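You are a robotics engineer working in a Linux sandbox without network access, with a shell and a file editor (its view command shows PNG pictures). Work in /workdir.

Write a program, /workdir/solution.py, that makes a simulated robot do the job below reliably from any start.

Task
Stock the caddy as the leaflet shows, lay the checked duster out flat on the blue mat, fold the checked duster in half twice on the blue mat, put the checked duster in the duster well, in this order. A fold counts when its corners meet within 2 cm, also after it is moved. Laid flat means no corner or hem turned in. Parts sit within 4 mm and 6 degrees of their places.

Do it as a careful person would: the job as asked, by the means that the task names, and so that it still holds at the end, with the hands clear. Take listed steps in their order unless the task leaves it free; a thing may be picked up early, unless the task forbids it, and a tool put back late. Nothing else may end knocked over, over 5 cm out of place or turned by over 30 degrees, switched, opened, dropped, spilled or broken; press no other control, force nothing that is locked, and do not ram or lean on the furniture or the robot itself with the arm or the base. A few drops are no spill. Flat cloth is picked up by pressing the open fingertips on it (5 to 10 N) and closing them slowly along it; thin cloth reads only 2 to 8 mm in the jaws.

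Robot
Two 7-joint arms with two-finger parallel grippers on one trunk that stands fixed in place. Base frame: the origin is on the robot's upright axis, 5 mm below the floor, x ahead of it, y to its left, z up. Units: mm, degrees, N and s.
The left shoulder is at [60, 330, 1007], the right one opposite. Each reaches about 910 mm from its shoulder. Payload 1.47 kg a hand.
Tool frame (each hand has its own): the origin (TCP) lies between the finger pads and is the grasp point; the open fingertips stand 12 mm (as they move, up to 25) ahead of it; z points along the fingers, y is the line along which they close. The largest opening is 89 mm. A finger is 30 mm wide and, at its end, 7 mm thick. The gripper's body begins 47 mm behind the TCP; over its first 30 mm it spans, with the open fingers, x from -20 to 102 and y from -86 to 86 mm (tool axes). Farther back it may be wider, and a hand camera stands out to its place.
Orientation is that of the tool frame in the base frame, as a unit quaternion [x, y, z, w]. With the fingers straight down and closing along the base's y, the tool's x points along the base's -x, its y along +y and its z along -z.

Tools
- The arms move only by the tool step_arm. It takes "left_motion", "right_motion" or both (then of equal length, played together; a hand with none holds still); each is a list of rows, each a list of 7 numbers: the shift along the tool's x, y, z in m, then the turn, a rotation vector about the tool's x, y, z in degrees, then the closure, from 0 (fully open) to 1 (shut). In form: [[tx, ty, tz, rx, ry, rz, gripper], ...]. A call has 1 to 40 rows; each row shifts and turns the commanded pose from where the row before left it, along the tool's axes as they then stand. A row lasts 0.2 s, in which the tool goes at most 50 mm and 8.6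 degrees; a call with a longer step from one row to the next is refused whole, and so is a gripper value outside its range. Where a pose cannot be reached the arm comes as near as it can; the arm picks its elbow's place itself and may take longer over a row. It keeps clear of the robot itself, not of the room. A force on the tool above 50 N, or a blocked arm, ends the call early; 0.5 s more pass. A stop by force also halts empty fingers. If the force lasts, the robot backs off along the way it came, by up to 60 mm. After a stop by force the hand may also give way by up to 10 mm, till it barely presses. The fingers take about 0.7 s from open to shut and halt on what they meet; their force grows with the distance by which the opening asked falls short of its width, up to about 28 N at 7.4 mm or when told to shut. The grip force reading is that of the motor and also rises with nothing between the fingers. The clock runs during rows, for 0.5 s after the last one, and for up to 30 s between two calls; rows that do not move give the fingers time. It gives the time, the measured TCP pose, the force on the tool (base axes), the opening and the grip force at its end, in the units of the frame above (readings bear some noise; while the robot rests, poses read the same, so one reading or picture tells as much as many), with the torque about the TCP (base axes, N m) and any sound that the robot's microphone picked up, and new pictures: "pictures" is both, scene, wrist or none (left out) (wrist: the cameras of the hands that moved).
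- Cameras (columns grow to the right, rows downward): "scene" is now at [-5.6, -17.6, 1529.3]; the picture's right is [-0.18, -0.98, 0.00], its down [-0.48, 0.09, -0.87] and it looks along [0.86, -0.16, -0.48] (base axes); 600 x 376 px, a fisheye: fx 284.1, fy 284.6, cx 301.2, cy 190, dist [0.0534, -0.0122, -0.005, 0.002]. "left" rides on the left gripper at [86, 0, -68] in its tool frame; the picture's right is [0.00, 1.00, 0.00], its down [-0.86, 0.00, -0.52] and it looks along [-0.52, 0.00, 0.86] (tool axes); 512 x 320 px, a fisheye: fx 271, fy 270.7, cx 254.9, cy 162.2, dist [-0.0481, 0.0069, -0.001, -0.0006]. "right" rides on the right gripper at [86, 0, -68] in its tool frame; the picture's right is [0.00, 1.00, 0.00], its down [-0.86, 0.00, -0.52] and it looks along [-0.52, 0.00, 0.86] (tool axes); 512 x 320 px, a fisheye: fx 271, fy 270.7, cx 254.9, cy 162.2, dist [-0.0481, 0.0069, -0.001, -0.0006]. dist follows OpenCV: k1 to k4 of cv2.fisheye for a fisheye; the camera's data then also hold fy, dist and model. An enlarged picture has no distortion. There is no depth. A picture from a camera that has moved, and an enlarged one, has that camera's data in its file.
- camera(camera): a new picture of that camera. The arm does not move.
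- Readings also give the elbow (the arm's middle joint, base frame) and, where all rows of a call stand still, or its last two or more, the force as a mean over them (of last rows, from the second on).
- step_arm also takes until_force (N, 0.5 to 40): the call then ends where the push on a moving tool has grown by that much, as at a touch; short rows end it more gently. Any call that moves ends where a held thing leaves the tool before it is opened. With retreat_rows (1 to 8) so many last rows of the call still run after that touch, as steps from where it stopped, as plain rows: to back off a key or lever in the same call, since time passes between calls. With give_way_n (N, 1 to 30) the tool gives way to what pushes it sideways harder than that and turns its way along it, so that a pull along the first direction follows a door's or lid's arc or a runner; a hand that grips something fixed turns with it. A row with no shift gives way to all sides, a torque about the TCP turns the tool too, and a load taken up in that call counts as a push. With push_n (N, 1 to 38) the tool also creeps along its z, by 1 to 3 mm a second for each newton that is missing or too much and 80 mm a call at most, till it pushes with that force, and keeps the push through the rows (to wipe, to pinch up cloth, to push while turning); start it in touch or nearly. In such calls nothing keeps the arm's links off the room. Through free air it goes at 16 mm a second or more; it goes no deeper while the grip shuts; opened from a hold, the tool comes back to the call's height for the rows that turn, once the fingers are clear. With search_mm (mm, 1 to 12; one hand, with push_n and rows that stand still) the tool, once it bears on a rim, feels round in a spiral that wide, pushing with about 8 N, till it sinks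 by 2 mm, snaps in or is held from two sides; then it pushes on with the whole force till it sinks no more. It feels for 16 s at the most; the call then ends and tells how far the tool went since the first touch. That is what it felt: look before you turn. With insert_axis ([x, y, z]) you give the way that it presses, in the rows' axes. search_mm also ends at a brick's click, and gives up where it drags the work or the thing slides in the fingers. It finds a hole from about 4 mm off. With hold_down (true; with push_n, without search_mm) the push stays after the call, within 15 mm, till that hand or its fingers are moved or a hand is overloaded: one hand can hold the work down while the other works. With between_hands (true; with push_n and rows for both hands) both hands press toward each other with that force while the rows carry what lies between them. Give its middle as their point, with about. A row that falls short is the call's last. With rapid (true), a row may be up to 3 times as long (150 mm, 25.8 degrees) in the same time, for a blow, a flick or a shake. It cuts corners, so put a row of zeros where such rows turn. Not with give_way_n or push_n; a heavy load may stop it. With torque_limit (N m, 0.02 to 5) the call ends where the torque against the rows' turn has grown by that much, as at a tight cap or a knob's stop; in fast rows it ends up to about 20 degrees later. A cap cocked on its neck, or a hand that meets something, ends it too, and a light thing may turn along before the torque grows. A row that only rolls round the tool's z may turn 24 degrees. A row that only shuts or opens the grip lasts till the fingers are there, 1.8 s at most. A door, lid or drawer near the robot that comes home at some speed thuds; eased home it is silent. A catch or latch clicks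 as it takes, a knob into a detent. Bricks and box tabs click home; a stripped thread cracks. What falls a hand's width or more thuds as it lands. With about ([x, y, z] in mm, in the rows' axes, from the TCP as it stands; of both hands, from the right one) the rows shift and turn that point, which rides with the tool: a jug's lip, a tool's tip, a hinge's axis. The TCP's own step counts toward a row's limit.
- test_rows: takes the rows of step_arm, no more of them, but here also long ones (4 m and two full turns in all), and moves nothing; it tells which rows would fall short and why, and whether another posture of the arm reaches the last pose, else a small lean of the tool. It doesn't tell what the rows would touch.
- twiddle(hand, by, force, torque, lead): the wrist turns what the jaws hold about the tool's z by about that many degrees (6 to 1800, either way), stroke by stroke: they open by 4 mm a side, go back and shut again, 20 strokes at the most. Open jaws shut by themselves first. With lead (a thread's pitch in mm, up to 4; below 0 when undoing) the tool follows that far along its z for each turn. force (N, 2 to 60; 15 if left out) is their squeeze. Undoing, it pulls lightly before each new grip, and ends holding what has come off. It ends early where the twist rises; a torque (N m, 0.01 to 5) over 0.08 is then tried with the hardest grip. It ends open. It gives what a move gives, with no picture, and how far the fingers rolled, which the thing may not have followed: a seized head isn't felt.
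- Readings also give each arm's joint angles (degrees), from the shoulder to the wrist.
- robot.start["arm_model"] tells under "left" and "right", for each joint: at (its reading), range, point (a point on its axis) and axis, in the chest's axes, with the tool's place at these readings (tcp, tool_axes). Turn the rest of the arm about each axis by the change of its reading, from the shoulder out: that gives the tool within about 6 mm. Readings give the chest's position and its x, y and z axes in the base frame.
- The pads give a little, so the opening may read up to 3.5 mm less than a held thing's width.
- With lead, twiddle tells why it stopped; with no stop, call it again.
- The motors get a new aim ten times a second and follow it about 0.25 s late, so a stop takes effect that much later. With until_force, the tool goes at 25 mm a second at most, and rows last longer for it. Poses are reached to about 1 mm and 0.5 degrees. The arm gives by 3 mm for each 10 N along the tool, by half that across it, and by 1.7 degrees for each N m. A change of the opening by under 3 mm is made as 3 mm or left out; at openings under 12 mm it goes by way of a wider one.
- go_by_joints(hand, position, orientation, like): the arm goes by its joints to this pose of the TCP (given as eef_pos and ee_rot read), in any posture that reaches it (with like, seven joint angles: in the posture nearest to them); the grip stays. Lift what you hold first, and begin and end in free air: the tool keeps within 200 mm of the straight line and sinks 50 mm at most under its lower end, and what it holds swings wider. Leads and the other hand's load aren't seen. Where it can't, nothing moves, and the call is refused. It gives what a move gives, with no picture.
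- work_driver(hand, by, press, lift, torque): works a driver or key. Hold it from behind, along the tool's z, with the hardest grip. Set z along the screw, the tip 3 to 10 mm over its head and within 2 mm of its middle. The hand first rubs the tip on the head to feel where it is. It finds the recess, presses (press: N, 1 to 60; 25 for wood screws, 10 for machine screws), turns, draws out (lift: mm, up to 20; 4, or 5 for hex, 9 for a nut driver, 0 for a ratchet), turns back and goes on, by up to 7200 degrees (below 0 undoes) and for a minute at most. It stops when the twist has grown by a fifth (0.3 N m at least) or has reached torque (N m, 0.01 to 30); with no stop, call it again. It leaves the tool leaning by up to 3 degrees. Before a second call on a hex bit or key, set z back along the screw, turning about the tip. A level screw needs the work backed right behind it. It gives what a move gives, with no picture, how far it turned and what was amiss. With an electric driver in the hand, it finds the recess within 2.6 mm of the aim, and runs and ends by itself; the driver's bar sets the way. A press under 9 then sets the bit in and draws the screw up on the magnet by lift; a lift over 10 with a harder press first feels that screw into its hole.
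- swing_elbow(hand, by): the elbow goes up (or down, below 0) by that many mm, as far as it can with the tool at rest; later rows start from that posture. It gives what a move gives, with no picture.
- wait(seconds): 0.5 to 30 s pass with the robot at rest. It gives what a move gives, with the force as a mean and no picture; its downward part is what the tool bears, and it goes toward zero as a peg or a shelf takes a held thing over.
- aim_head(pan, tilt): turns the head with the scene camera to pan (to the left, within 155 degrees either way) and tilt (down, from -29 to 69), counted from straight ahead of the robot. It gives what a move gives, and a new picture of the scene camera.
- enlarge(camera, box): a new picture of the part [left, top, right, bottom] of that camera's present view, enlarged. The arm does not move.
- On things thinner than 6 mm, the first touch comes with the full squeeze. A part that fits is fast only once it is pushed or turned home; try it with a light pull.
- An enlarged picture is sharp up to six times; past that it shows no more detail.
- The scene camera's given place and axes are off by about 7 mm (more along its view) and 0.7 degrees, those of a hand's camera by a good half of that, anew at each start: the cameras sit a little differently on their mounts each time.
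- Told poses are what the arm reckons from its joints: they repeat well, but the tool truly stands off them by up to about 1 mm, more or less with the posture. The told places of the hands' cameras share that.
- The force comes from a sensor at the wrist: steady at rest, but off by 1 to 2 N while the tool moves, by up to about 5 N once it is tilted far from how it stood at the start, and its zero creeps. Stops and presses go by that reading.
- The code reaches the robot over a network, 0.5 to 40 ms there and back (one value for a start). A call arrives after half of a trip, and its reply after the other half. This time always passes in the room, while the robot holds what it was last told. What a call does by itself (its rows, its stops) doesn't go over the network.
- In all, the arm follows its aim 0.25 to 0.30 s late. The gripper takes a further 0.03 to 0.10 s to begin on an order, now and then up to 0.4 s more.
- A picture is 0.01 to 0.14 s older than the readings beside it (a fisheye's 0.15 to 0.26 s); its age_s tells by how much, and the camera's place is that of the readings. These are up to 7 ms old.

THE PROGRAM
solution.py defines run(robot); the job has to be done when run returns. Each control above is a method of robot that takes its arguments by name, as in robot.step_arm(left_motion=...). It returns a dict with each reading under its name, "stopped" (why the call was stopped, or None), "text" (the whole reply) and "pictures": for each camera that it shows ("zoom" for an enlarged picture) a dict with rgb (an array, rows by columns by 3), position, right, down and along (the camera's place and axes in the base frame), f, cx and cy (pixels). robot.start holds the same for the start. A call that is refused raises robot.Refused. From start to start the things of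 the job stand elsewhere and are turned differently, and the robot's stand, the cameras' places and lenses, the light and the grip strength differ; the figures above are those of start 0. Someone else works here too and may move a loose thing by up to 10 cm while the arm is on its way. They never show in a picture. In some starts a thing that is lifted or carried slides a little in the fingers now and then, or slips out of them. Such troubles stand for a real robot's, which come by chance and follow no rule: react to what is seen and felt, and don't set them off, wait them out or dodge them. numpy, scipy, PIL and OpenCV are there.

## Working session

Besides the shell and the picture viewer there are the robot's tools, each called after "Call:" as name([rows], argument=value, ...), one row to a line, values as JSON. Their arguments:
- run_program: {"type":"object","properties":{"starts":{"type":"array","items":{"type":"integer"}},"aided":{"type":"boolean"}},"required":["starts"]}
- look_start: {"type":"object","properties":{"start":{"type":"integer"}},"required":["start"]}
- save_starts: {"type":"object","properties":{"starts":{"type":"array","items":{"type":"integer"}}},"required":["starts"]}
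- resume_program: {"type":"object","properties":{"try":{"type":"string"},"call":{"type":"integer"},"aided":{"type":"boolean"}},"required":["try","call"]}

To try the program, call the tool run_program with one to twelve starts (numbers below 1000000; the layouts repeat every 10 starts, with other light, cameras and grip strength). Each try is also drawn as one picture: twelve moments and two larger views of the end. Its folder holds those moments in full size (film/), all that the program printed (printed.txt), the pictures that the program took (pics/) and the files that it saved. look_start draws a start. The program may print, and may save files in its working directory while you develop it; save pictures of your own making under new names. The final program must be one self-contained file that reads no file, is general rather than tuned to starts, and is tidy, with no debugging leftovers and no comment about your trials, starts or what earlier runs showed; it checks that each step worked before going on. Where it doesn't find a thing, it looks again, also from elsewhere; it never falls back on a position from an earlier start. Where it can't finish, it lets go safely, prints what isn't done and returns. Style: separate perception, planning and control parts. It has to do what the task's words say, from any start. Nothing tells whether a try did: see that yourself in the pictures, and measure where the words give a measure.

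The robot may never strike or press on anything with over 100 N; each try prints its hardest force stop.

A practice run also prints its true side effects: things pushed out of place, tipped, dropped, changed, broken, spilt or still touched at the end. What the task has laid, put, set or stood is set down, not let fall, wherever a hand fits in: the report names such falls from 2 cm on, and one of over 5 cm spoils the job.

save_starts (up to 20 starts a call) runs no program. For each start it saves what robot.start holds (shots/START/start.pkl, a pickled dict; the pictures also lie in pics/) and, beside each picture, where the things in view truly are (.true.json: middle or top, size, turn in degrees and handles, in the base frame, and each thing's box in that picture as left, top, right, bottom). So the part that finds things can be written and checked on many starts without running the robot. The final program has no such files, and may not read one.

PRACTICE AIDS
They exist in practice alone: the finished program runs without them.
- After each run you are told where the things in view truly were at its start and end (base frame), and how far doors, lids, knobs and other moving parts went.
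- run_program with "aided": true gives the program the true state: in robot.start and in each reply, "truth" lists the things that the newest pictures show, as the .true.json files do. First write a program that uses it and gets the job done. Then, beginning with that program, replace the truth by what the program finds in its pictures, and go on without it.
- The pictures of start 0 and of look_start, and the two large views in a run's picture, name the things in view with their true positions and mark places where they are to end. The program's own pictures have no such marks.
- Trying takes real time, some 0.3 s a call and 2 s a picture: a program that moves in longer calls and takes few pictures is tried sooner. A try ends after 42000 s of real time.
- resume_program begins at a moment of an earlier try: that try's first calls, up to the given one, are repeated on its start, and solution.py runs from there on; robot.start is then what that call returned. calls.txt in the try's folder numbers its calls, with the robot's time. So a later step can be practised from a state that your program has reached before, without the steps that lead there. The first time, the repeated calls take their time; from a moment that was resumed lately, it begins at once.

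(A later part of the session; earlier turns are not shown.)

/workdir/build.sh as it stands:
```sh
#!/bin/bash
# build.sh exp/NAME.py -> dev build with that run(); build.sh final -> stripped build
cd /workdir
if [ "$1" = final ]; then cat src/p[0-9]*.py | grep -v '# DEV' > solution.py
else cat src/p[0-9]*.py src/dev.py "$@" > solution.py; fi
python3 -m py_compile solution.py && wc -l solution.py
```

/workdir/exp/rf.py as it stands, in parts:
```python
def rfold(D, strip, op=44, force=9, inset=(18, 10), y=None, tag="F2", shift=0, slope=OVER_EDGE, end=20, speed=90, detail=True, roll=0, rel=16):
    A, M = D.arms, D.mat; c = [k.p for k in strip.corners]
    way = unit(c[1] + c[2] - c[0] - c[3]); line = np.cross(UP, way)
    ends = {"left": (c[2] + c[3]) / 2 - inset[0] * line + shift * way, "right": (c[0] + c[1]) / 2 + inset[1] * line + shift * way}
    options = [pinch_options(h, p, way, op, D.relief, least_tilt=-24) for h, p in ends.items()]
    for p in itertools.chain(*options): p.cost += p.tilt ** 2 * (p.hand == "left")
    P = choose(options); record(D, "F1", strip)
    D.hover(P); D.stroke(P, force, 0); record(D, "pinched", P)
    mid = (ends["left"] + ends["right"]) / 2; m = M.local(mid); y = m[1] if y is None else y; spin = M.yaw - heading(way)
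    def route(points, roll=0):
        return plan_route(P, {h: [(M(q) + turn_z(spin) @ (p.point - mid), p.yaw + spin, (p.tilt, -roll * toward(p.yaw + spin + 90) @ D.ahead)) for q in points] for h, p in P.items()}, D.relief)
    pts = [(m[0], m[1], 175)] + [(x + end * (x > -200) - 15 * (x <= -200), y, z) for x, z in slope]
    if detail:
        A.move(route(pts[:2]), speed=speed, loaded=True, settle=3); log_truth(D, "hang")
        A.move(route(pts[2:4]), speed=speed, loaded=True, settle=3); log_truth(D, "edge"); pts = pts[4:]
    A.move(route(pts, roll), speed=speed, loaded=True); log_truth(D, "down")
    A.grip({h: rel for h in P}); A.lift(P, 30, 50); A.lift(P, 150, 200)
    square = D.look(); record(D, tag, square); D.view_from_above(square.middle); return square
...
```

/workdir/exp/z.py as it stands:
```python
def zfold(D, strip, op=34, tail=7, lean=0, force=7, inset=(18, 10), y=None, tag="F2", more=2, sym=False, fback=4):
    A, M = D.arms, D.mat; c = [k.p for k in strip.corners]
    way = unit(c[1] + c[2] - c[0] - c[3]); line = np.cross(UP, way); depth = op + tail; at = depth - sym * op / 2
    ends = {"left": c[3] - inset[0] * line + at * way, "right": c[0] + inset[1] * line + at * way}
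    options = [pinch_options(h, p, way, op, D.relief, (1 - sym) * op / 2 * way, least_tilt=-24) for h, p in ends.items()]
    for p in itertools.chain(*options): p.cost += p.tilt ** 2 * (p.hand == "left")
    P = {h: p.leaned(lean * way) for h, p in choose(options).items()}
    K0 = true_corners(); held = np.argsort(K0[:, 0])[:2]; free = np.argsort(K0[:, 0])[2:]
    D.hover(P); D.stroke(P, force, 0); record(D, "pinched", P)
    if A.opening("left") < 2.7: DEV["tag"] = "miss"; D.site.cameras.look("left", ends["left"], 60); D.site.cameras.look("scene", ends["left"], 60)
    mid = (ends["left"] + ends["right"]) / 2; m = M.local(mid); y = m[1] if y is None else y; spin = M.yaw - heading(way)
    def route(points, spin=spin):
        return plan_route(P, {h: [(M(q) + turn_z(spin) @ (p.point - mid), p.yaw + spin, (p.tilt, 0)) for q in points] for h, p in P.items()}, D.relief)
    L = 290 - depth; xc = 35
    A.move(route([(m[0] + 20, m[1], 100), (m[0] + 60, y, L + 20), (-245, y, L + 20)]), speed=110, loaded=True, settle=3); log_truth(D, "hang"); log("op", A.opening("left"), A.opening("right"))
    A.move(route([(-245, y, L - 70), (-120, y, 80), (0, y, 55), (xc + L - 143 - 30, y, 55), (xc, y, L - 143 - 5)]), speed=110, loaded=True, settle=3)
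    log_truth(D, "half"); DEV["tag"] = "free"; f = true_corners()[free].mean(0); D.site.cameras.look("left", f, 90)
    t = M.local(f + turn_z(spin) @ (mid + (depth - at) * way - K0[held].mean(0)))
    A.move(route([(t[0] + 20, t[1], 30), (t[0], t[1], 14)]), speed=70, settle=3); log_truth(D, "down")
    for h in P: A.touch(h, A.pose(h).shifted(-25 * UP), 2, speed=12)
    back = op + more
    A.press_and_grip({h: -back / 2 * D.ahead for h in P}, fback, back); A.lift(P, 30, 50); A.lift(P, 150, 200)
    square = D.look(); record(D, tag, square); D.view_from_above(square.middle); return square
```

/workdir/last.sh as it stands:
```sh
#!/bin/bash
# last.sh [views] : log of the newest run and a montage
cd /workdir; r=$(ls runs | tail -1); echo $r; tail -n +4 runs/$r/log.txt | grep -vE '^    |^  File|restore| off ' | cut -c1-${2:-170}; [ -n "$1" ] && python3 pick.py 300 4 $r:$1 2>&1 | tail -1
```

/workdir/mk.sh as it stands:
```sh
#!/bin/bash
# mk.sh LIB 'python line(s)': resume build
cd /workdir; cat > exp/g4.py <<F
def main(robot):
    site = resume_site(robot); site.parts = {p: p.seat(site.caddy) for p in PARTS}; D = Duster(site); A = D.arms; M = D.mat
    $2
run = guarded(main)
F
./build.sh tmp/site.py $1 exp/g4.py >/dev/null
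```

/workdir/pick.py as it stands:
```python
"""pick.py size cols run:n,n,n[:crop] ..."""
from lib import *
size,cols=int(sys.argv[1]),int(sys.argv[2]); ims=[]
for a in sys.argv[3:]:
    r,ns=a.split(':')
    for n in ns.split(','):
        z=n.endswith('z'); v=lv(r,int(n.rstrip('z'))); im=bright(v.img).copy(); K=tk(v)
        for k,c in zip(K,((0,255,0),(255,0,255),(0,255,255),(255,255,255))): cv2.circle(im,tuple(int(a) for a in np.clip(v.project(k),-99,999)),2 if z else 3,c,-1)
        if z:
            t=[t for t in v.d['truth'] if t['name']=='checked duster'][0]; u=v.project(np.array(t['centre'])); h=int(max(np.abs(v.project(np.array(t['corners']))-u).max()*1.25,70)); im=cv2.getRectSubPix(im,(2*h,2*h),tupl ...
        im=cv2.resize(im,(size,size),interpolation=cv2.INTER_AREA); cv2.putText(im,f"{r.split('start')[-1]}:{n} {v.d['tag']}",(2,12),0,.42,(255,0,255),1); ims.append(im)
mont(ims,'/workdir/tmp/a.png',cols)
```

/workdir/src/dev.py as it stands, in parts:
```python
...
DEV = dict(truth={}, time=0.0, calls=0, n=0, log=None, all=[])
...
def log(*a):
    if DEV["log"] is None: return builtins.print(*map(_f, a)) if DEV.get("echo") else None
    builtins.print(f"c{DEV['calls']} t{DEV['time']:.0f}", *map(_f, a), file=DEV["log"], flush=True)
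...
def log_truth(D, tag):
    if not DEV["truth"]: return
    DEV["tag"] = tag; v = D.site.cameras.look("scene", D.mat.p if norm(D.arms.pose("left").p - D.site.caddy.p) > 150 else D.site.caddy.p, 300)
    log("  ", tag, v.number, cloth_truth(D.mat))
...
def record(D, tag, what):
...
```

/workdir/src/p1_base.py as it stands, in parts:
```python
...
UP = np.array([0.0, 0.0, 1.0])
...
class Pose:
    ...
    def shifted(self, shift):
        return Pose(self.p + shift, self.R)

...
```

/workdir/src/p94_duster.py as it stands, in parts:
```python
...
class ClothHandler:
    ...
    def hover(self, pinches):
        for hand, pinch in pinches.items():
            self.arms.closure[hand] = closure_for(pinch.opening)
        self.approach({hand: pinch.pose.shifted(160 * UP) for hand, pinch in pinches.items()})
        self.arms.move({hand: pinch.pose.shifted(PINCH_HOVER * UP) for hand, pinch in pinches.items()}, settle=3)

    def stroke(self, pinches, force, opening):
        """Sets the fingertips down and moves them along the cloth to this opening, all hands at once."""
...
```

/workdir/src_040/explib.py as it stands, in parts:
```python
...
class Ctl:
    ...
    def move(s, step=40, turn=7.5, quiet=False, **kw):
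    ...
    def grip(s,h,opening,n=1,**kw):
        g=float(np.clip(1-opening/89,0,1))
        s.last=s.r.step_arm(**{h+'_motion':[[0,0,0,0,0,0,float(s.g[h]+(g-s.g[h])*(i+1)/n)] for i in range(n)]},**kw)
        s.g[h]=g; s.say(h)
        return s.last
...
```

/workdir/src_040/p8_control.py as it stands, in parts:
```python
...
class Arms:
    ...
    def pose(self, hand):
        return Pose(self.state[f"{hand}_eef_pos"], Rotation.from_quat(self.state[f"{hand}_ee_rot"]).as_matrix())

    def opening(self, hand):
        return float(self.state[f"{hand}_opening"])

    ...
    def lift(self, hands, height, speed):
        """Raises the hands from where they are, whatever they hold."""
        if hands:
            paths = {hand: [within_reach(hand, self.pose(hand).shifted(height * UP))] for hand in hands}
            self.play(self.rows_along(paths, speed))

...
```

```bash
cd /workdir && ./last.sh 4z,5z,7z,8
```

```text
071_start54
c7 t492 RESULT F1 16.00
c14 t509 gather 2 [[left [-27.6 140.1] [91.  0.  0.] 44 3.60] [right [-23.3  22.2] [-89.  -0.  24.] 44 3.30]] [[ 0.  -0.3  9.1] [-1.5 -0.3  9.8]]
c15 t509    pinched 3 [[-151,145,-2],[91,138,-2],[98,147,6],[-153,153,0]] open 0.43 top 23
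c18 t514    hang 4 [[124,78,-1],[127,75,13],[135,149,47],[90,154,37]] open 0.11 top 178
c20 t517    comb 5 [[92,84,-2],[87,75,0],[56,149,3],[16,156,-2]] open 0.16 top 129
c20 t517 [-6.69 -4.55]
c22 t520    down 6 [[18,82,-2],[11,74,0],[-23,147,4],[-29,154,-2]] open 0.29 top 26
c29 t536 LOOK 7 share 0.31 [193 188 138 140] rag 21 | [[18,82,-2],[11,74,0],[-23,147,4],[-29,154,-2]] open 0.3 top 25
c29 t536 RESULT F2 89.00
```

View /workdir/tmp/a.png

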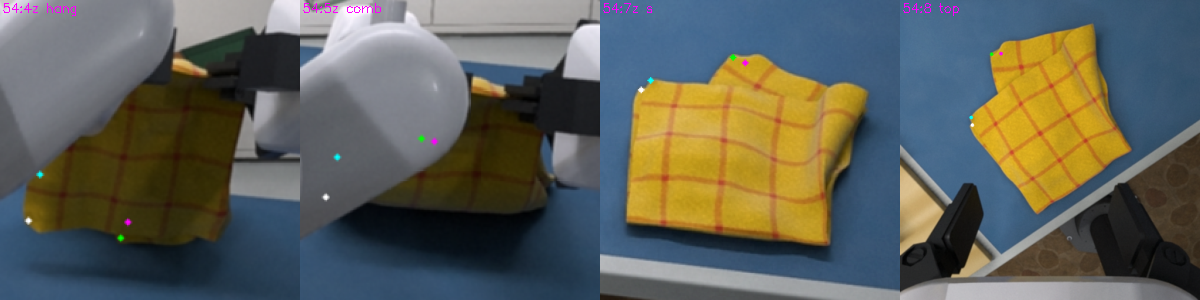

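```bash
cd /workdir; for s in 61 66; do grep LOOK runs/054_start$s/log.txt | awk '{print $4}' | tr '\n' ',' | sed 's/,$//' > tmp/l$s; done; grep -E 'LOOK|TROUBLE|width|peek|misfit|RESULT' runs/054_start61/log.txt | cut -c1-135 | head -70; python3 pick.py 165 8 054_start61:$(cut -d, -f2-33 tmp/l61)
```

```text
c127 t265 LOOK 42 share 0.34 [186 179 111 257] rag 34 | [[-26,34,1],[-95,-2,6],[29,-138,1],[36,24,2]] open 0.3 top 51
c129 t266 LOOK 43 share 0.34 [185 180 111 257] rag 33 | [[-26,34,1],[-95,-2,6],[29,-138,1],[36,24,2]] open 0.3 top 51
c131 t268 LOOK 44 share 0.34 [183 179 111 256] rag 32 | [[-26,34,1],[-95,-2,6],[29,-138,1],[36,24,2]] open 0.3 top 51
c142 t290 LOOK 46 share 0.41 [ 97 232 195 312] rag 43 | [[4,131,1],[-71,-56,84],[-44,148,1],[-81,122,1]] open 0.33 top 94
c151 t309 width 234.56 [0.3 2.3 0.2] [3.60 2.50]
c158 t323 LOOK 49 share 0.51 [254 239  64 254] rag 37 | [[-131,83,1],[102,-45,10],[150,188,6],[82,170,1]] open 0.48 top 37
c172 t354 width 249.72 [0.  1.6 0.5] [1.70 2.80]
c179 t371 LOOK 53 share 0.98 [285 287 285 277] rag 21 | [[112,188,9],[133,-65,4],[-122,-115,9],[-164,158,1]] open 0.91 top 17
c193 t403 width 264.14 [-0.4  1.9  0.1] [2.50 2.00]
c200 t417 LOOK 57 share 1.00 [289 282 286 291] rag 11 | [[-161,202,2],[-146,-61,10],[119,-69,21],[100,189,16]] open 0.94 top 21
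c208 t430 peek 61 [[[-141.  -70.] 15] [[125. -55.] 15] [[107. 194.] 30] [[-152.  207.] 10]]
c238 t498 LOOK 62 share 1.00 [290 281 277 295] rag 5 | [[-150,217,2],[-142,-58,11],[141,-64,7],[126,218,19]] open 0.93 top 19
c246 t508 peek 66 [[[-132.  -56.] 17] [[140. -61.] 0] [[123. 212.] 18] [[-139.  221.] 11]]
c269 t559 LOOK 67 share 1.02 [288 286 282 295] rag 8 | [[-134,236,2],[-130,-40,11],[152,-49,8],[147,236,21]] open 0.94 top 21
c277 t571 peek 71 [[[-120.  -38.] 16] [[152. -46.] 0] [[144. 229.] 31] [[-131.  235.] 28]]
c277 t571 misfit 17.13
c299 t613 width 260.10 [ 0.4  2.  -0.3] [2.80 2.80]
c306 t627 LOOK 76 share 1.01 [294 284 285 286] rag 5 | [[129,200,26],[116,-66,6],[-161,-54,1],[-132,238,3]] open 0.94 top 26
c314 t638 peek 80 [[[-161.  -52.] -2] [[118. -65.] 10] [[129. 207.] 17] [[-129.  237.] 4]]
c330 t672 LOOK 81 share 1.02 [291 287 287 285] rag 5 | [[133,203,23],[124,-70,1],[-161,-54,1],[-132,238,4]] open 0.95 top 23
c338 t683 peek 85 [[[-161.  -53.] -2] [[128. -71.] -1] [[134. 209.] 13] [[-128.  238.] 4]]
c340 t687 LOOK 86 share 1.02 [290 287 287 285] rag 5 | [[133,203,23],[124,-70,1],[-161,-54,1],[-132,238,4]] open 0.95 top 23
c348 t697 peek 90 [[[-161.  -52.] -2] [[128. -72.] 0] [[134. 208.] 13] [[-128.  237.] 4]]
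c348 t697 misfit 10.83
c364 t736 LOOK 93 share 0.51 [292 144 294 142] rag 9 | [[-162,140,26],[111,147,4],[112,170,6],[-173,152,15]] open 0.49 top 26
c364 t736 RESULT F1 23.00
c384 t787 LOOK 98 share 0.29 [175 152 144 150] rag 8 | [[-126,184,26],[-135,169,1],[-148,194,3],[-149,174,24]] open 0.25 top 30
c384 t787 RESULT F2 33.00
c400 t817 RESULT WELL 35.00
c402 t819 LOOK 103 share 0.00 [0 0 0 0] rag 0 | [[-17,387,43],[-17,370,19],[-34,362,25],[-12,363,44]] open 0.26 top 52
c419 t861 LOOK 107 share 0.38 [174 204 143 200] rag 15 | [[-107,7,9],[-113,204,1],[-60,140,4],[9,73,7]] open 0.37 top 60
c430 t886 LOOK 109 share 0.37 [119 204 227 305] rag 37 | [[-19,-19,31],[21,-30,83],[5,13,2],[-109,162,1]] open 0.34 top 111
c439 t906 width 223.01 [ 0.3  2.6 -0.2] [3.10 2.50]
c446 t920 LOOK 112 share 0.68 [360 221 137 298] rag 17 | [[96,37,2],[114,66,5],[-149,62,6],[65,225,1]] open 0.6 top 27
c460 t952 width 298.56 [-0.1  2.5  0. ] [1.70 2.50]
c467 t969 LOOK 116 share 0.66 [140 314 258 258] rag 9 | [[-28,-155,2],[-4,-53,2],[103,193,20],[-121,66,17]] open 0.63 top 22
c481 t1001 width 255.46 [0.  2.3 0.2] [2.00 2.00]
c488 t1015 LOOK 120 share 0.98 [272 288 296 281] rag 11 | [[107,-49,22],[-150,-77,1],[-173,199,1],[109,205,7]] open 0.91 top 22
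c502 t1047 width 263.22 [0.  2.5 0.3] [1.70 2.50]
c509 t1061 LOOK 124 share 1.00 [295 285 278 290] rag 8 | [[-168,-70,1],[104,-66,10],[107,194,17],[-160,202,1]] open 0.94 top 17
c517 t1073 peek 128 [[[-168.  -72.] 10] [[110. -68.] 16] [[113. 184.] 18] [[-164.  206.] 3]]
c540 t1124 LOOK 129 share 1.01 [296 285 275 290] rag 8 | [[-168,-70,1],[110,-71,14],[121,204,6],[-159,203,1]] open 0.94 top 14
c548 t1136 peek 133 [[[-169.  -73.] 9] [[100. -74.] 17] [[123. 199.] 3] [[-162.  207.] 4]]
c557 t1155 LOOK 134 share 1.01 [295 283 276 291] rag 8 | [[-168,-70,1],[110,-71,14],[121,204,6],[-159,203,1]] open 0.94 top 14
c565 t1167 peek 138 [[[-168.  -73.] 9] [[100. -74.] 17] [[123. 200.] 3] [[-163.  207.] 3]]
c565 t1167 misfit 11.73
c579 t1198 width 251.31 [0.1 2.2 0.2] [2.50 2.00]
c586 t1212 LOOK 142 share 1.01 [280 293 298 287] rag 13 | [[102,-54,17],[-171,-57,1],[-161,226,6],[106,194,16]] open 0.95 top 17
c600 t1245 width 264.09 [0.  2.4 0.1] [1.70 2.50]
c607 t1259 LOOK 146 share 1.00 [298 282 276 295] rag 15 | [[-170,-86,1],[104,-65,9],[104,191,12],[-166,184,1]] open 0.95 top 12
c621 t1290 width 275.20 [0.2 1.5 0.1] [2.00 2.00]
c628 t1304 LOOK 150 share 1.02 [283 294 295 287] rag 9 | [[110,-71,14],[-156,-71,1],[-164,194,1],[112,190,10]] open 0.96 top 14
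c636 t1316 peek 154 [[[-146.  -85.] 15] [[115. -69.] 21] [[114. 190.] 15] [[-166.  193.] 5]]
c659 t1368 LOOK 155 share 1.02 [281 292 295 288] rag 9 | [[117,-77,15],[-153,-73,1],[-164,194,1],[115,192,12]] open 0.96 top 15
c667 t1380 peek 159 [[[-146.  -87.] 12] [[112. -72.] 22] [[113. 188.] 17] [[-165.  193.] 5]]
c691 t1433 LOOK 160 share 1.02 [279 293 296 287] rag 9 | [[118,-78,16],[-153,-72,1],[-164,194,1],[116,192,12]] open 0.96 top 16
c699 t1446 peek 164 [[[-146.  -86.] 12] [[112. -73.] 21] [[114. 187.] 18] [[-165.  192.] 5]]
c699 t1446 misfit 14.09
c713 t1477 width 252.89 [-0.1  1.8 -0.5] [2.00 2.50]
c720 t1491 LOOK 168 share 1.01 [291 289 285 291] rag 9 | [[-160,-79,1],[110,-46,3],[111,203,13],[-165,200,1]] open 0.95 top 13
c728 t1503 peek 172 [[[-159.  -82.] 3] [[111. -54.] 25] [[119. 196.] 16] [[-167.  206.] 2]]
c744 t1542 LOOK 173 share 1.02 [294 288 283 291] rag 5 | [[-160,-79,1],[116,-48,18],[118,214,13],[-165,200,1]] open 0.96 top 18
c752 t1554 peek 177 [[[-159.  -82.] 3] [[125. -47.] 20] [[116. 208.] 11] [[-166.  206.] 2]]
c768 t1588 LOOK 178 share 1.03 [291 292 283 291] rag 5 | [[-152,-78,1],[123,-42,21],[124,222,13],[-160,200,1]] open 0.97 top 21
c776 t1601 peek 182 [[[-152.  -80.] 3] [[118. -50.] 25] [[121. 217.] 8] [[-162.  208.] 3]]
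c776 t1601 misfit 27.16
c798 t1644 width 270.41 [-0.5  2.  -0.4] [2.00 2.00]
c805 t1657 LOOK 187 share 1.02 [277 294 299 288] rag 8 | [[113,-66,14],[-163,-76,1],[-170,205,1],[110,193,13]] open 0.95 top 14
c813 t1670 peek 191 [[[-160.  -81.] 2] [[111. -68.] 22] [[115. 194.] 15] [[-169.  203.] 0]]
c830 t1708 LOOK 192 share 1.02 [278 293 298 288] rag 8 | [[123,-74,16],[-163,-76,1],[-170,205,1],[117,198,15]] open 0.95 top 16
```

View /workdir/tmp/a.png

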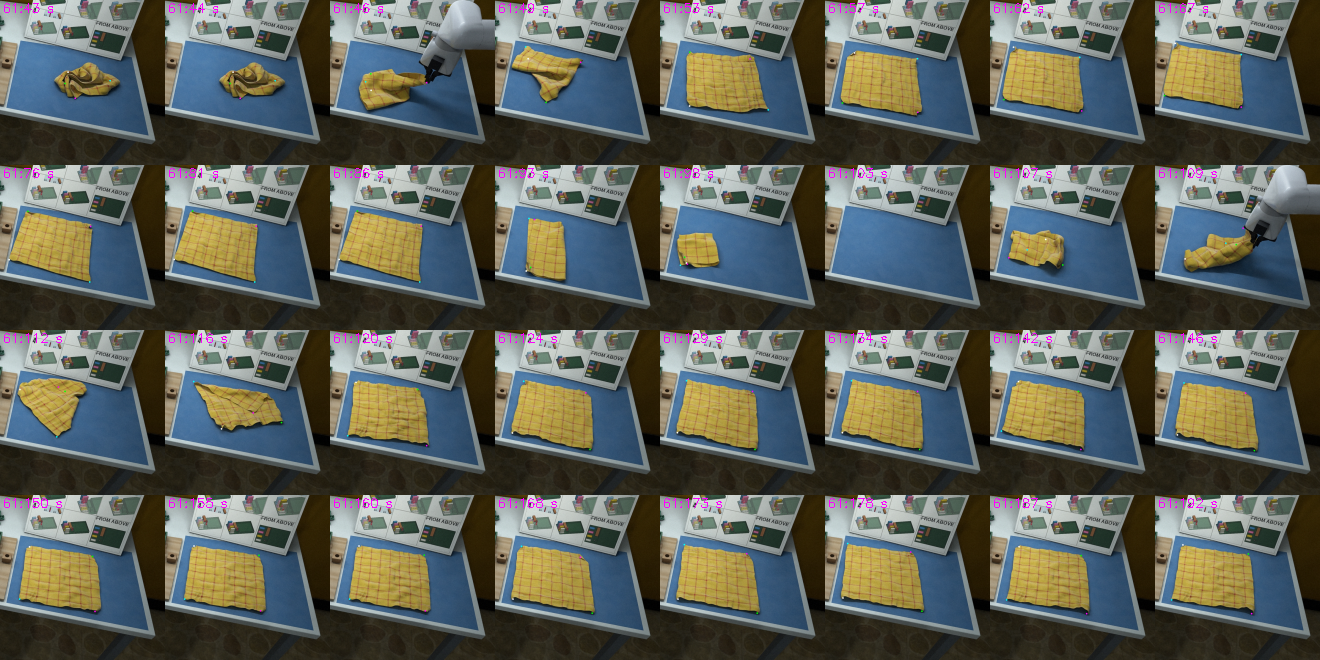

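```bash
cd /workdir && cat exp/g2.py | head -30; python3 - <<'E'
s=open('exp/rf.py').read()
s=s.replace('D.hover(P); D.stroke(P, force, 0); record(D, "pinched", P)','P = gather2(D, P, force)')
s+='''
def gather2(D, P, force):
    A = D.arms; D.hover(P); D.stroke(P, force, 0); record(D, "pinched", P)
    if DEV.get("two"):
        A.move({h: p.pose.shifted(4 * UP) for h, p in P.items()}, speed=50); A.grip({h: 16 for h in P}); A.lift(P, 10, 50)
        P = {h: replace(p, opening=DEV["two"]) for h, p in P.items()}; A.grip({h: DEV["two"] for h in P}); log_truth(D, "open")
        D.stroke(P, force, 0); record(D, "pinched", P)
    return P
STEEP = ((-230,175),(-230,92),(-160,92),(-100,70),(-40,30),(0,4))
'''
s=s.replace('log_truth(D, "hang")','log_truth(D, "hang"); log("op", A.opening("left"), A.opening("right"))')
open('exp/rf.py','w').write(s)
E
./mk.sh exp/rf.py 'DEV["two"] = 46; rfold(D, D.look(), slope=STEEP)'
```

```text
def side_views(D, hand, c, tag):
    A = D.arms; A.closure[hand] = 0.0
    for yaw, tilt, h in ((60, -15, 30), (-60, -15, 30)):
        R = tool_pose(c.p, yaw, tilt * toward(yaw)).R
        pose = Pose(c.p + h * UP + 25 * toward(yaw), R)
        A.move({hand: pose}, settle=3, speed=150); DEV["tag"] = tag; v = D.site.cameras.look(hand, c.p + 20 * c.inward, 60)
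    log(tag, v.number, cloth_truth(D.mat)); A.lift([hand], 100, 200)
def main(robot):
    site = resume_site(robot); site.parts = {p: p.seat(site.caddy) for p in PARTS}; D = Duster(site); A = D.arms
    DEV["depth"] = 24
    sheet = D.look(); cs = [D.peek(c) for c in sheet.corners]
    pinches, yaws = D.take_hem(sheet, cs); log_truth(D, "held"); log("tips", [D.mat.local(A.pose(h)([0, 0, 25])) for h in HANDS])
    w = D.stretch(pinches, yaws); log_truth(D, "taut"); log("tips", [D.mat.local(A.pose(h)([0, 0, 25])) for h in HANDS])
    for h in HANDS: DEV["tag"] = "held"; site.cameras.look(h, A.pose(h)([0, 0, 35]), 50)
    D.lay_out(pinches, yaws, w); sheet = D.look()
    for hand, c in (("right", sheet.corners[1]), ("left", sheet.corners[2])):
        c = D.peek(c); log("blunt", c.bluntness); side_views(D, hand, c, "laid")
        for f, off in ((5, 0), (25, 0), (25, 18)):
            K = true_corners(); k = K[norm(K - c.p).argmin()]
            p = choose([pinch_options(hand, at_height(k + off * c.inward, D.mat.p[2]), np.cross(UP, c.inward), 10, D.relief) + pinch_options(hand, at_height(k + off * c.inward, D.mat.p[2]), c.inward, 10, D.relief)])[hand]; pose = p.pose; A.closure[hand] = 1.0
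            A.move({hand: [pose.shifted(80 * UP), pose.shifted(22 * UP)]}, speed=90); A.touch(hand, pose.shifted(-15 * UP), f, 12); log_truth(D, "pressed"); log("tips", p.tilt, D.mat.local(A.pose(hand)([0, 0, 25])))
            robot.wait(seconds=3); A.lift([hand], 60, 60); log_truth(D, "released")
        c = D.peek(c); log("blunt", c.bluntness); side_views(D, hand, c, "pressed")
run = guarded(main)
```

Call:
resume_program(try="057_start54", call=231, aided=true)

```text
start 54: the program ran to its end; ended at 557 s after 39 calls; force stops 0; side effects: none; picture: runs/072_start54/film.png
truly, at the start (base frame, mm): chalk carton middle [520.0, 564.0, 801.0], turned 79.0 degrees; chalk carton middle [561.0, 451.0, 801.0], turned -90.0 degrees; chalk carton middle [553.0, 174.0, 801.0], turned 165.0 degrees; chalk carton middle [562.0, 275.0, 801.0], turned -90.0 degrees; board rubber middle [626.0, 75.0, 776.0], turned 177.0 degrees; chalk holder middle [716.0, 105.0, 810.0], turned -90.0 degrees; checked duster middle [763.0, -196.0, 764.0], its own corners [[747.0, -144.0, 748.0], [671.0, -176.0, 763.0], [808.0, -312.0, 748.0], [799.0, -149.0, 753.0]], 29% lying open; blue mat top [705.0, -169.0, 747.0], turned -90.0 degrees; duster well top [735.0, 260.0, 763.0], turned -90.0 degrees; caddy kit board middle [687.0, 331.0, 765.0], turned -90.0 degrees; blackboard caddy middle [735.0, 331.0, 776.0], turned -90.0 degrees
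truly, at the end (base frame, mm): chalk carton middle [758.0, 475.0, 806.0], turned 90.0 degrees; chalk carton middle [653.0, 475.0, 806.0], turned -90.0 degrees; chalk carton middle [810.0, 475.0, 806.0], turned -90.0 degrees; chalk carton middle [705.0, 475.0, 806.0], turned -90.0 degrees; board rubber middle [780.0, 398.0, 781.0], turned -90.0 degrees; chalk holder middle [666.0, 397.0, 817.0], turned -77.0 degrees; checked duster middle [685.0, -85.0, 752.0], its own corners [[615.0, -31.0, 751.0], [626.0, -31.0, 752.0], [625.0, -17.0, 748.0], [606.0, -32.0, 753.0]], 25% lying open; blue mat top [705.0, -169.0, 747.0], turned -90.0 degrees; duster well top [735.0, 261.0, 763.0], turned -90.0 degrees; blackboard set leaflet middle [1027.0, -139.0, 880.0], turned -80.0 degrees; caddy kit board middle [687.0, 331.0, 765.0], turned -90.0 degrees; blackboard caddy middle [735.0, 332.0, 776.0], turned -90.0 degrees
```

```bash
cd /workdir && ./last.sh; ./mk.sh exp/rf.py 'DEV["two"] = 46; rback(D, D.look())'
```

```text
072_start54
c7 t492 RESULT F1 16.00
c14 t514 gather 2 [[left [-27.7 140.1] [91.  0.  0.] 44 4.00] [right [-23.3  22.2] [-89.  -0.  24.] 44 3.30]] [[-0.2 -0.3  9.2] [-0.1 -0.3  8.9]]
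c15 t514    pinched 3 [[-152,140,-2],[91,143,-2],[99,153,6],[-154,147,1]] open 0.44 top 24
c20 t518    open 4 [[-152,140,-2],[91,143,-2],[99,153,6],[-155,147,1]] open 0.44 top 21
c25 t532 gather 4 [[left [-27.7 140.1] [91.  0.  0.] 46 5.00] [right [-23.3  22.2] [-89.  -0.  24.] 46 4.00]] [[-0.4  0.   9.1] [-0.8 -0.1  9.6]]
c26 t532    pinched 5 [[-137,138,-2],[77,140,-2],[84,150,6],[-139,142,0]] open 0.38 top 40
c28 t538    hang 6 [[-250,144,63],[-244,142,68],[-224,151,65],[-261,144,61]] open 0.06 top 207
c28 t538 op 5.00 4.00
c30 t542    edge 7 [[-176,142,0],[-166,141,2],[-164,155,-2],[-186,142,-2]] open 0.1 top 123
c32 t546    down 8 [[-87,137,3],[-77,136,2],[-78,151,-2],[-96,136,4]] open 0.2 top 39
c37 t553 LOOK 9 share 0.28 [151 134 161 164] rag 4 | [[-88,137,1],[-77,137,2],[-78,151,-2],[-97,136,3]] open 0.25 top 20
c37 t553 RESULT F2 25.00
```

Call:
resume_program(try="057_start54", call=231, aided=true)

```text
start 54: the program ran to its end; ended at 563 s after 42 calls; force stops 0; side effects: none; picture: runs/073_start54/film.png
truly, at the start (base frame, mm): chalk carton middle [520.0, 564.0, 801.0], turned 79.0 degrees; chalk carton middle [561.0, 451.0, 801.0], turned -90.0 degrees; chalk carton middle [553.0, 174.0, 801.0], turned 165.0 degrees; chalk carton middle [562.0, 275.0, 801.0], turned -90.0 degrees; board rubber middle [626.0, 75.0, 776.0], turned 177.0 degrees; chalk holder middle [716.0, 105.0, 810.0], turned -90.0 degrees; checked duster middle [763.0, -196.0, 764.0], its own corners [[747.0, -144.0, 748.0], [671.0, -176.0, 763.0], [808.0, -312.0, 748.0], [799.0, -149.0, 753.0]], 29% lying open; blue mat top [705.0, -169.0, 747.0], turned -90.0 degrees; duster well top [735.0, 260.0, 763.0], turned -90.0 degrees; caddy kit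 board middle [687.0, 331.0, 765.0], turned -90.0 degrees; blackboard caddy middle [735.0, 331.0, 776.0], turned -90.0 degrees
truly, at the end (base frame, mm): chalk carton middle [758.0, 475.0, 806.0], turned 90.0 degrees; chalk carton middle [653.0, 475.0, 806.0], turned -90.0 degrees; chalk carton middle [810.0, 475.0, 806.0], turned -90.0 degrees; chalk carton middle [705.0, 475.0, 806.0], turned -90.0 degrees; board rubber middle [780.0, 398.0, 781.0], turned -90.0 degrees; chalk holder middle [666.0, 397.0, 817.0], turned -77.0 degrees; checked duster middle [599.0, -79.0, 752.0], its own corners [[664.0, -14.0, 750.0], [658.0, -24.0, 752.0], [661.0, -10.0, 760.0], [662.0, -18.0, 748.0]], 25% lying open; blue mat top [705.0, -169.0, 747.0], turned -90.0 degrees; duster well top [735.0, 261.0, 763.0], turned -90.0 degrees; caddy kit board middle [687.0, 331.0, 765.0], turned -90.0 degrees; blackboard caddy middle [735.0, 332.0, 776.0], turned -90.0 degrees
```

```bash
cd /workdir && ./last.sh; python3 pick.py 300 4 072_start54:5z,6z,9z,10 073_start54:5z,6z,9z,10
```

```text
073_start54
c7 t492 RESULT F1 16.00
c14 t515 gather 2 [[left [-27.6 140.1] [91.  0.  0.] 44 3.30] [right [-23.3  22.2] [-89.  -0.  24.] 44 3.60]] [[-0.3 -0.6  8.9] [-0.2  0.1  9.1]]
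c15 t515    pinched 3 [[-151,141,-2],[92,144,-2],[99,154,6],[-153,149,1]] open 0.44 top 22
c20 t519    open 4 [[-152,141,-2],[91,143,-2],[99,154,6],[-154,148,1]] open 0.44 top 19
c25 t530 gather 4 [[left [-27.6 140.1] [91.  0.  0.] 46 5.00] [right [-23.3  22.2] [-89.  -0.  24.] 46 4.00]] [[ 0.3 -0.7  9.2] [-1.7 -0.1  9.9]]
c26 t530    pinched 5 [[-138,141,-2],[77,144,-2],[83,154,6],[-140,144,0]] open 0.39 top 37
c29 t536    hang 6 [[109,153,49],[116,140,59],[130,154,62],[96,151,46]] open 0.09 top 184
c29 t536 op 5.00 4.00
c31 t538    comb 7 [[9,153,1],[17,139,10],[31,153,13],[7,150,-1]] open 0.09 top 136
c31 t538 [-6.69 -4.54]
c33 t541    down 8 [[-39,154,0],[-46,144,2],[-43,158,9],[-41,150,-2]] open 0.25 top 27
c40 t559 LOOK 9 share 0.26 [152 154 140 138] rag 4 | [[-39,154,0],[-45,144,2],[-42,158,10],[-41,150,-2]] open 0.25 top 18
c40 t559 RESULT F2 16.00
```

View /workdir/tmp/a.png

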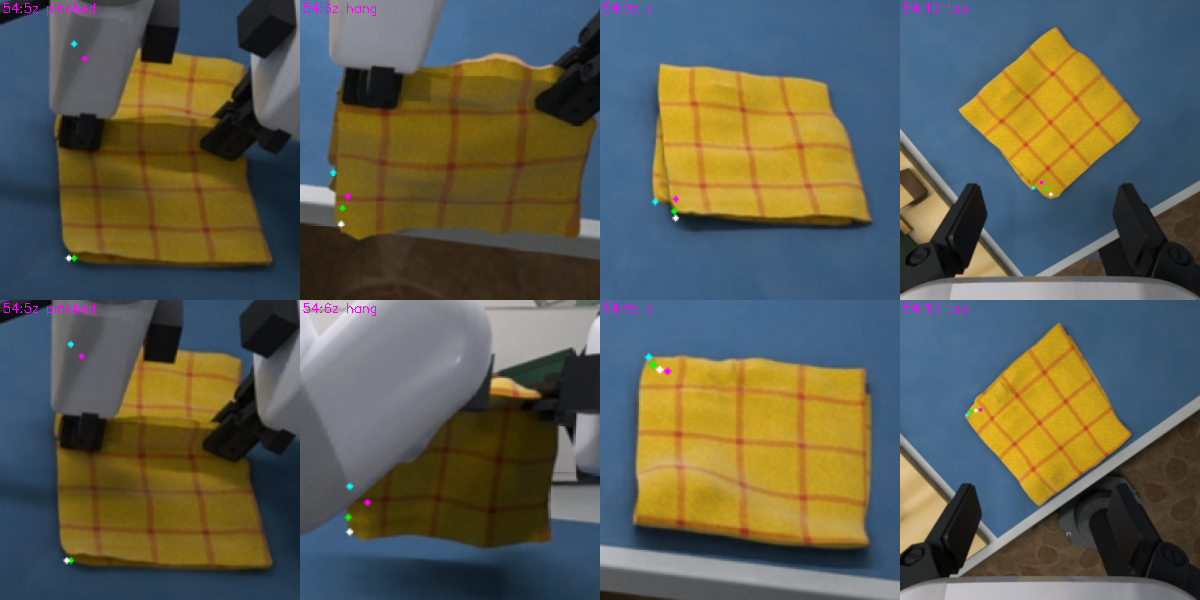

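```bash
cd /workdir; cp -r src src_064; cat tmp/fe5.py | head -40; cat lib.py | head -60; cat exp/f2.py; sed -n 1,60p src/p2_models.py
```

```text
from fe import *
def d(paths,idx): return [[tool_coordinates(h,p[i])[3:].round().astype(int).tolist() for i in idx] for h,p in paths.items()]
def t(name,fn,idx):
    try: P,R=fn(); print('  ',name,[(round(p.yaw),round(p.tilt)) for p in P.values()],str(d(R,idx)).replace(' ',''))
    except Trouble: print('  ',name,'X')
for s,caddy,mat,foot,rel in sites():
    if s not in map(int,sys.argv[1:]): continue
    far=min(115,foot-40); left=float(np.clip(100-mat.p[1],100,215)); y=np.clip(-100-mat.p[1],-40,25); print(s)
    P={h:choose([tip_options(h,Tip(mat([-80,yy,0]),toward(a)),18,rel)])[h] for h,yy,a in (("left",120,-90),("right",-100,90))}
    t('lay',lambda:(P,plan_route(P,{h:[(mat([far-13-dx,left-13-o,z]),yw) for dx,z in ((40,22),(0,4))] for h,o,yw in (("left",0,-45),("right",240,45))},rel)),[1])
    t('F1',lambda:plan_fold({"left":mat([far-142,left-4,0]),"right":mat([far-142,left-281,0])},34,mat*Pose([-30,y,0],turn_z(-90)),ONTO_MAT,{"left":0,"right":0},rel),[5,9])
    e={"left":mat([-30,y+130-16,0]),"right":mat([-30,y-14+7,0])}
    t('F2e',lambda:plan_fold(e,36,mat*Pose([-5,y+118,0],turn_z(15)),OVER_EDGE,{"left":0,"right":0},rel),[6,9])
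    t('Se',lambda:plan_stowing(mat([9,y+122,0]),-mat.R@toward(15),caddy,rel),[0,8])
    y2=np.clip(40-mat.p[1],100,200)
    t('F2t',lambda:plan_fold(e,36,mat*Pose([-30,y2,0],turn_z(90)),ONTO_MAT,{"left":48,"right":0},rel),[2,5,9])
    t('St',lambda:plan_stowing(mat([-30,y2+14,0]),-mat.R[:,1],caddy,rel),[0,8])
import glob,pickle,time,sys
for _f in sorted(glob.glob('/workdir/src/p[0-9]*.py'))+['/workdir/src/dev.py']: exec(compile(open(_f).read(),_f,'exec'))
from mont import mont
DEV['echo']=True
np.set_printoptions(precision=2,suppress=True,linewidth=170)
def load(s): return pickle.load(open(f'/workdir/runs/008_start{s}/views.pkl','rb'))
def tr(S,n): return [t for t in S['truth'] if t['name']==n]
def lv(f,n=None):
    """load a kept view: returns View with .d (dict), .caddy, .mat"""
    if n is not None: f=f'/workdir/runs/{f}/v{n:03d}.pkl'
    d=pickle.load(open(f,'rb')); p=d['picture']; p['rgb']=cv2.imdecode(p['rgb'],1)
    v=View(p,d['mount'],d['white'],[b.placed(Pose(a,R)) for a,R,o in d['hands'].values() for b in hand_boxes(o)])
    v.d=d; v.caddy=Pose(*d['caddy']) if 'caddy' in d else None; v.mat=Pose(*d['mat']) if 'mat' in d else None; v.img=p['rgb']; v.file=f
    return v
def draw_rims(v,frame,rims,img=None,col=(255,0,255)):
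    img=v.img.copy() if img is None else img
    for r in rims:
        for u in v.project(frame(r.points()[0])): cv2.circle(img,(int(u[0]*8),int(u[1]*8)),8,col,-1,cv2.LINE_AA,3)
    return img
def grey(a): return np.dstack([np.clip(a*255,0,255).astype(np.uint8)]*3)
def tf(v,name):
    t=[t for t in v.d['truth'] if t['name']==name]
    return Pose(t[0]['top'],turn_z(t[0]['yaw']+90)) if t else None
def tk(v):
    t=[t for t in v.d['truth'] if t['name']=='checked duster']
    return np.array(t[0]['own_corners']) if t else np.zeros((0,3))
def draw_sil(S,K=(),lines=False,tips=None):
    im=grey(.4+S.lines*8) if lines else np.clip(S.rgb*200/max(1,np.percentile(S.rgb,98)),0,255).astype(np.uint8)
    px=lambda p:tuple(int(round(a)) for a in S.pixels_at(p))
    for t in S.tips() if tips is None else tips:
        for d in (t.onward,t.backward): cv2.line(im,px(t.p),px(t.p+30*d),(255,0,255),1,cv2.LINE_AA)
        cv2.putText(im,f'{t.trueness:.2f}',px(t.p-22*t.inward+[4,-16,0]),0,.5,(255,255,255),1)
    for k in K: cv2.circle(im,px(S.view.on_level(S.view.project(k),S.frame.p[2])),5,(0,255,0),1)
    return im[70:520,70:590]
def sil(v): return Silhouette(v, v.mat * Pose([-6, -4, 0]), MAT_SIZE / 2 + [7, 10])
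def draw_sil(S,K=()):
    im=np.clip(S.rgb*210/max(1,np.percentile(S.rgb,98)),0,255).astype(np.uint8).copy()
    cv2.polylines(im,[S.pixels_at(S.outline).round().astype(np.int32)],True,(255,0,255),1)
    for k in K: cv2.circle(im,tuple(S.pixels_at(k).round().astype(int).tolist()),3,(0,255,0),-1)
    return im[::-1,::-1].copy()
def states(run):
    out=[]
    with open(f'/workdir/runs/{run}/states.pkl','rb') as f:
        while True:
            try: out.append(pickle.load(f))
            except EOFError: return out
def bright(im,size=None):
    im=np.clip(im*min(2.5,210/np.percentile(im,98)),0,255).astype(np.uint8)
    return im if size is None else cv2.resize(im,size,interpolation=cv2.INTER_AREA)
def draw_part(v,part,pose,size=150,half=75,poses=()):
    im=bright(v.img).copy(); u=v.project(pose.p); h=half*v.scale_at(pose.p)
    M=np.array([[size/2/h,0,size/2-u[0]*size/2/h],[0,size/2/h,size/2-u[1]*size/2/h]]); im=cv2.warpAffine(im,M,(size,size))
    for P,c in zip((pose,*poses),((0,255,0),(255,0,255))):
        for q in v.project(P(part.contour(P.local(v.pose.p))[0]))@M[:,:2].T+M[:,2]: cv2.circle(im,tuple((q*8).astype(int).tolist()),4,c,-1,cv2.LINE_AA,3)
    return im
def main(robot):
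    rng = DEV["rng"] = np.random.default_rng(int(robot.start["pictures"]["scene"]["rgb"].sum()))
    site = DEV["site"] = Site(robot); site.survey(); S = Stocker(site); S.stock()
    log("STOCKED", [p.name for p in S.missing()])
    D = Duster(site); t0 = DEV["time"]; m = int(rng.integers(2))
    for loop in range(12):
        if DEV["time"] > t0 + 1200: break
        DEV.update(more=1, mode=("edge", "turn")[(loop + m) % 2], op1=int(rng.choice([32, 42])), op2=int(rng.choice([34, 44])), shift1=int(rng.choice([2, 6])), shift2=int(rng.choice([2, 7])))
        try:
            D.fetch(); c = D.spread(); record(D, "FLAT", c); log("FLAT", [DEV[k] for k in ("mode", "op1", "op2", "shift1", "shift2")])
            D.stow(D.fold_again(D.fold_once(c)))
        except Trouble as e:
            log("TROUBLE!", e); D.let_go()
run = guarded(main)

# Colours after white balance: hue, its spread, least and most saturation.
COLOURS = {
    "green": (150, 48, 0.10, 1.2),
    "mat": (215, 32, 0.28, 1.2),
    "blue": (210, 26, 0.24, 1.2),
    "pink": (342, 33, 0.14, 0.66),
    "yellow": (53, 17, 0.48, 1.2),
    "white": (0, 360, -1.0, 0.24),
    "red": (0, 21, 0.55, 1.2),
    "wood": (28, 16, 0.26, 0.78),
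}
MOUNT_DEVIATION = (5, 5, 5, 0.6, 0.6, 0.6)
QUARTER_TURNS = Rotation.create_group("O").as_matrix().round()

# The caddy's frame lies in the middle of the duster well's floor, x away from the robot, y to the sockets.
SOCKETS = {"blue": (76, 214.5), "pink": (24, 214.5), "yellow": (-28, 214.5), "white": (-80, 214.5)}
TRAY, BORE = (45.3, 137.2), (-68, 137.2)
WELL_SIZE, WELL_HEIGHT, SOCKET_HEIGHT, TRAY_HEIGHT, BORE_HEIGHT = 212, 29.6, 23.3, 12, 30
BOARD_LEVEL, TABLE_LEVEL = -5, -16
CADDY = [Box.spanning((-111, 111), (-111, 253), (BOARD_LEVEL, 0), "green"),
         *walls(BORE, (17.5, 17.5), 9, BORE_HEIGHT, "green"),
         *walls((0, 0), (WELL_SIZE, WELL_SIZE), 5, WELL_HEIGHT, "green"),
         *walls(TRAY, (113.5, 39.5), 3.5, TRAY_HEIGHT, "green"),
         *(wall for colour, at in SOCKETS.items() for wall in walls(at, (26.2, 60.2), 3.6, SOCKET_HEIGHT, colour))]
CADDY_RIMS = [Rim((0, 0, WELL_HEIGHT), (222, 222), "green"), Rim((*BORE, BORE_HEIGHT), (35.5, 35.5), "bright"),
              *(Rim((*at, SOCKET_HEIGHT), size, "bright", sign) for at in SOCKETS.values()
                for size, sign in (((33.4, 67.4), 1), ((26.2, 60.2), -1)))]
MAT_SIZE = vec(380, 480)
CADDY_MODEL = Model(CADDY, {"green": 1, "blue": 2, "pink": 2, "yellow": 2}, CADDY_RIMS)
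# The mat's far end is left out, because the leaflet may stand on it.
MAT_MODEL = Model([Box.spanning((-190, 100), (-240, 240), (-0.1, 0), "mat"), Box.spanning((100, 125), (-260, 260), (-0.1, 0))],
                  {"mat": 1}, [Rim((0, 0, 0), MAT_SIZE, "mat", leeway=0, sides=Rim.sides[:3])])
# The board under the caddy, with the chalk holder's stand and the cleats that the cartons come between.
STAND = (-20, -155)
BOARD = [Box.spanning((-218, 122), (-179, 321), (TABLE_LEVEL, BOARD_LEVEL)),
         *(wall.placed(Pose(BOARD_LEVEL * UP)) for wall in walls(STAND, (18, 18), 9, 24, "")),
         *(Box(Pose([x, y, -1]), vec(7, 34, 8)) for x in (-189, -156) for y in (15, 103, 191, 279))]


@dataclass(eq=False)
class Part:
    """A box-shaped part. Its frame lies in its middle with z up; mark is its dark label or felt.

    Where the fingers have no room beside its seat, it slides down the last bit inside the seat's walls.
    The jaws hold it with an opening that falls short of its width by squeeze.
    """
    name: str
    colour: str
    size: np.ndarray
    place: tuple
    mouth: float
    mark: Box = None
    rounding: float = 0.0
    slide: float = 0.0
    squeeze: float = 9.0
    spins, floor = (0, 180), 0.0

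    def box(self, pose):
        return Box(pose, self.size)
```

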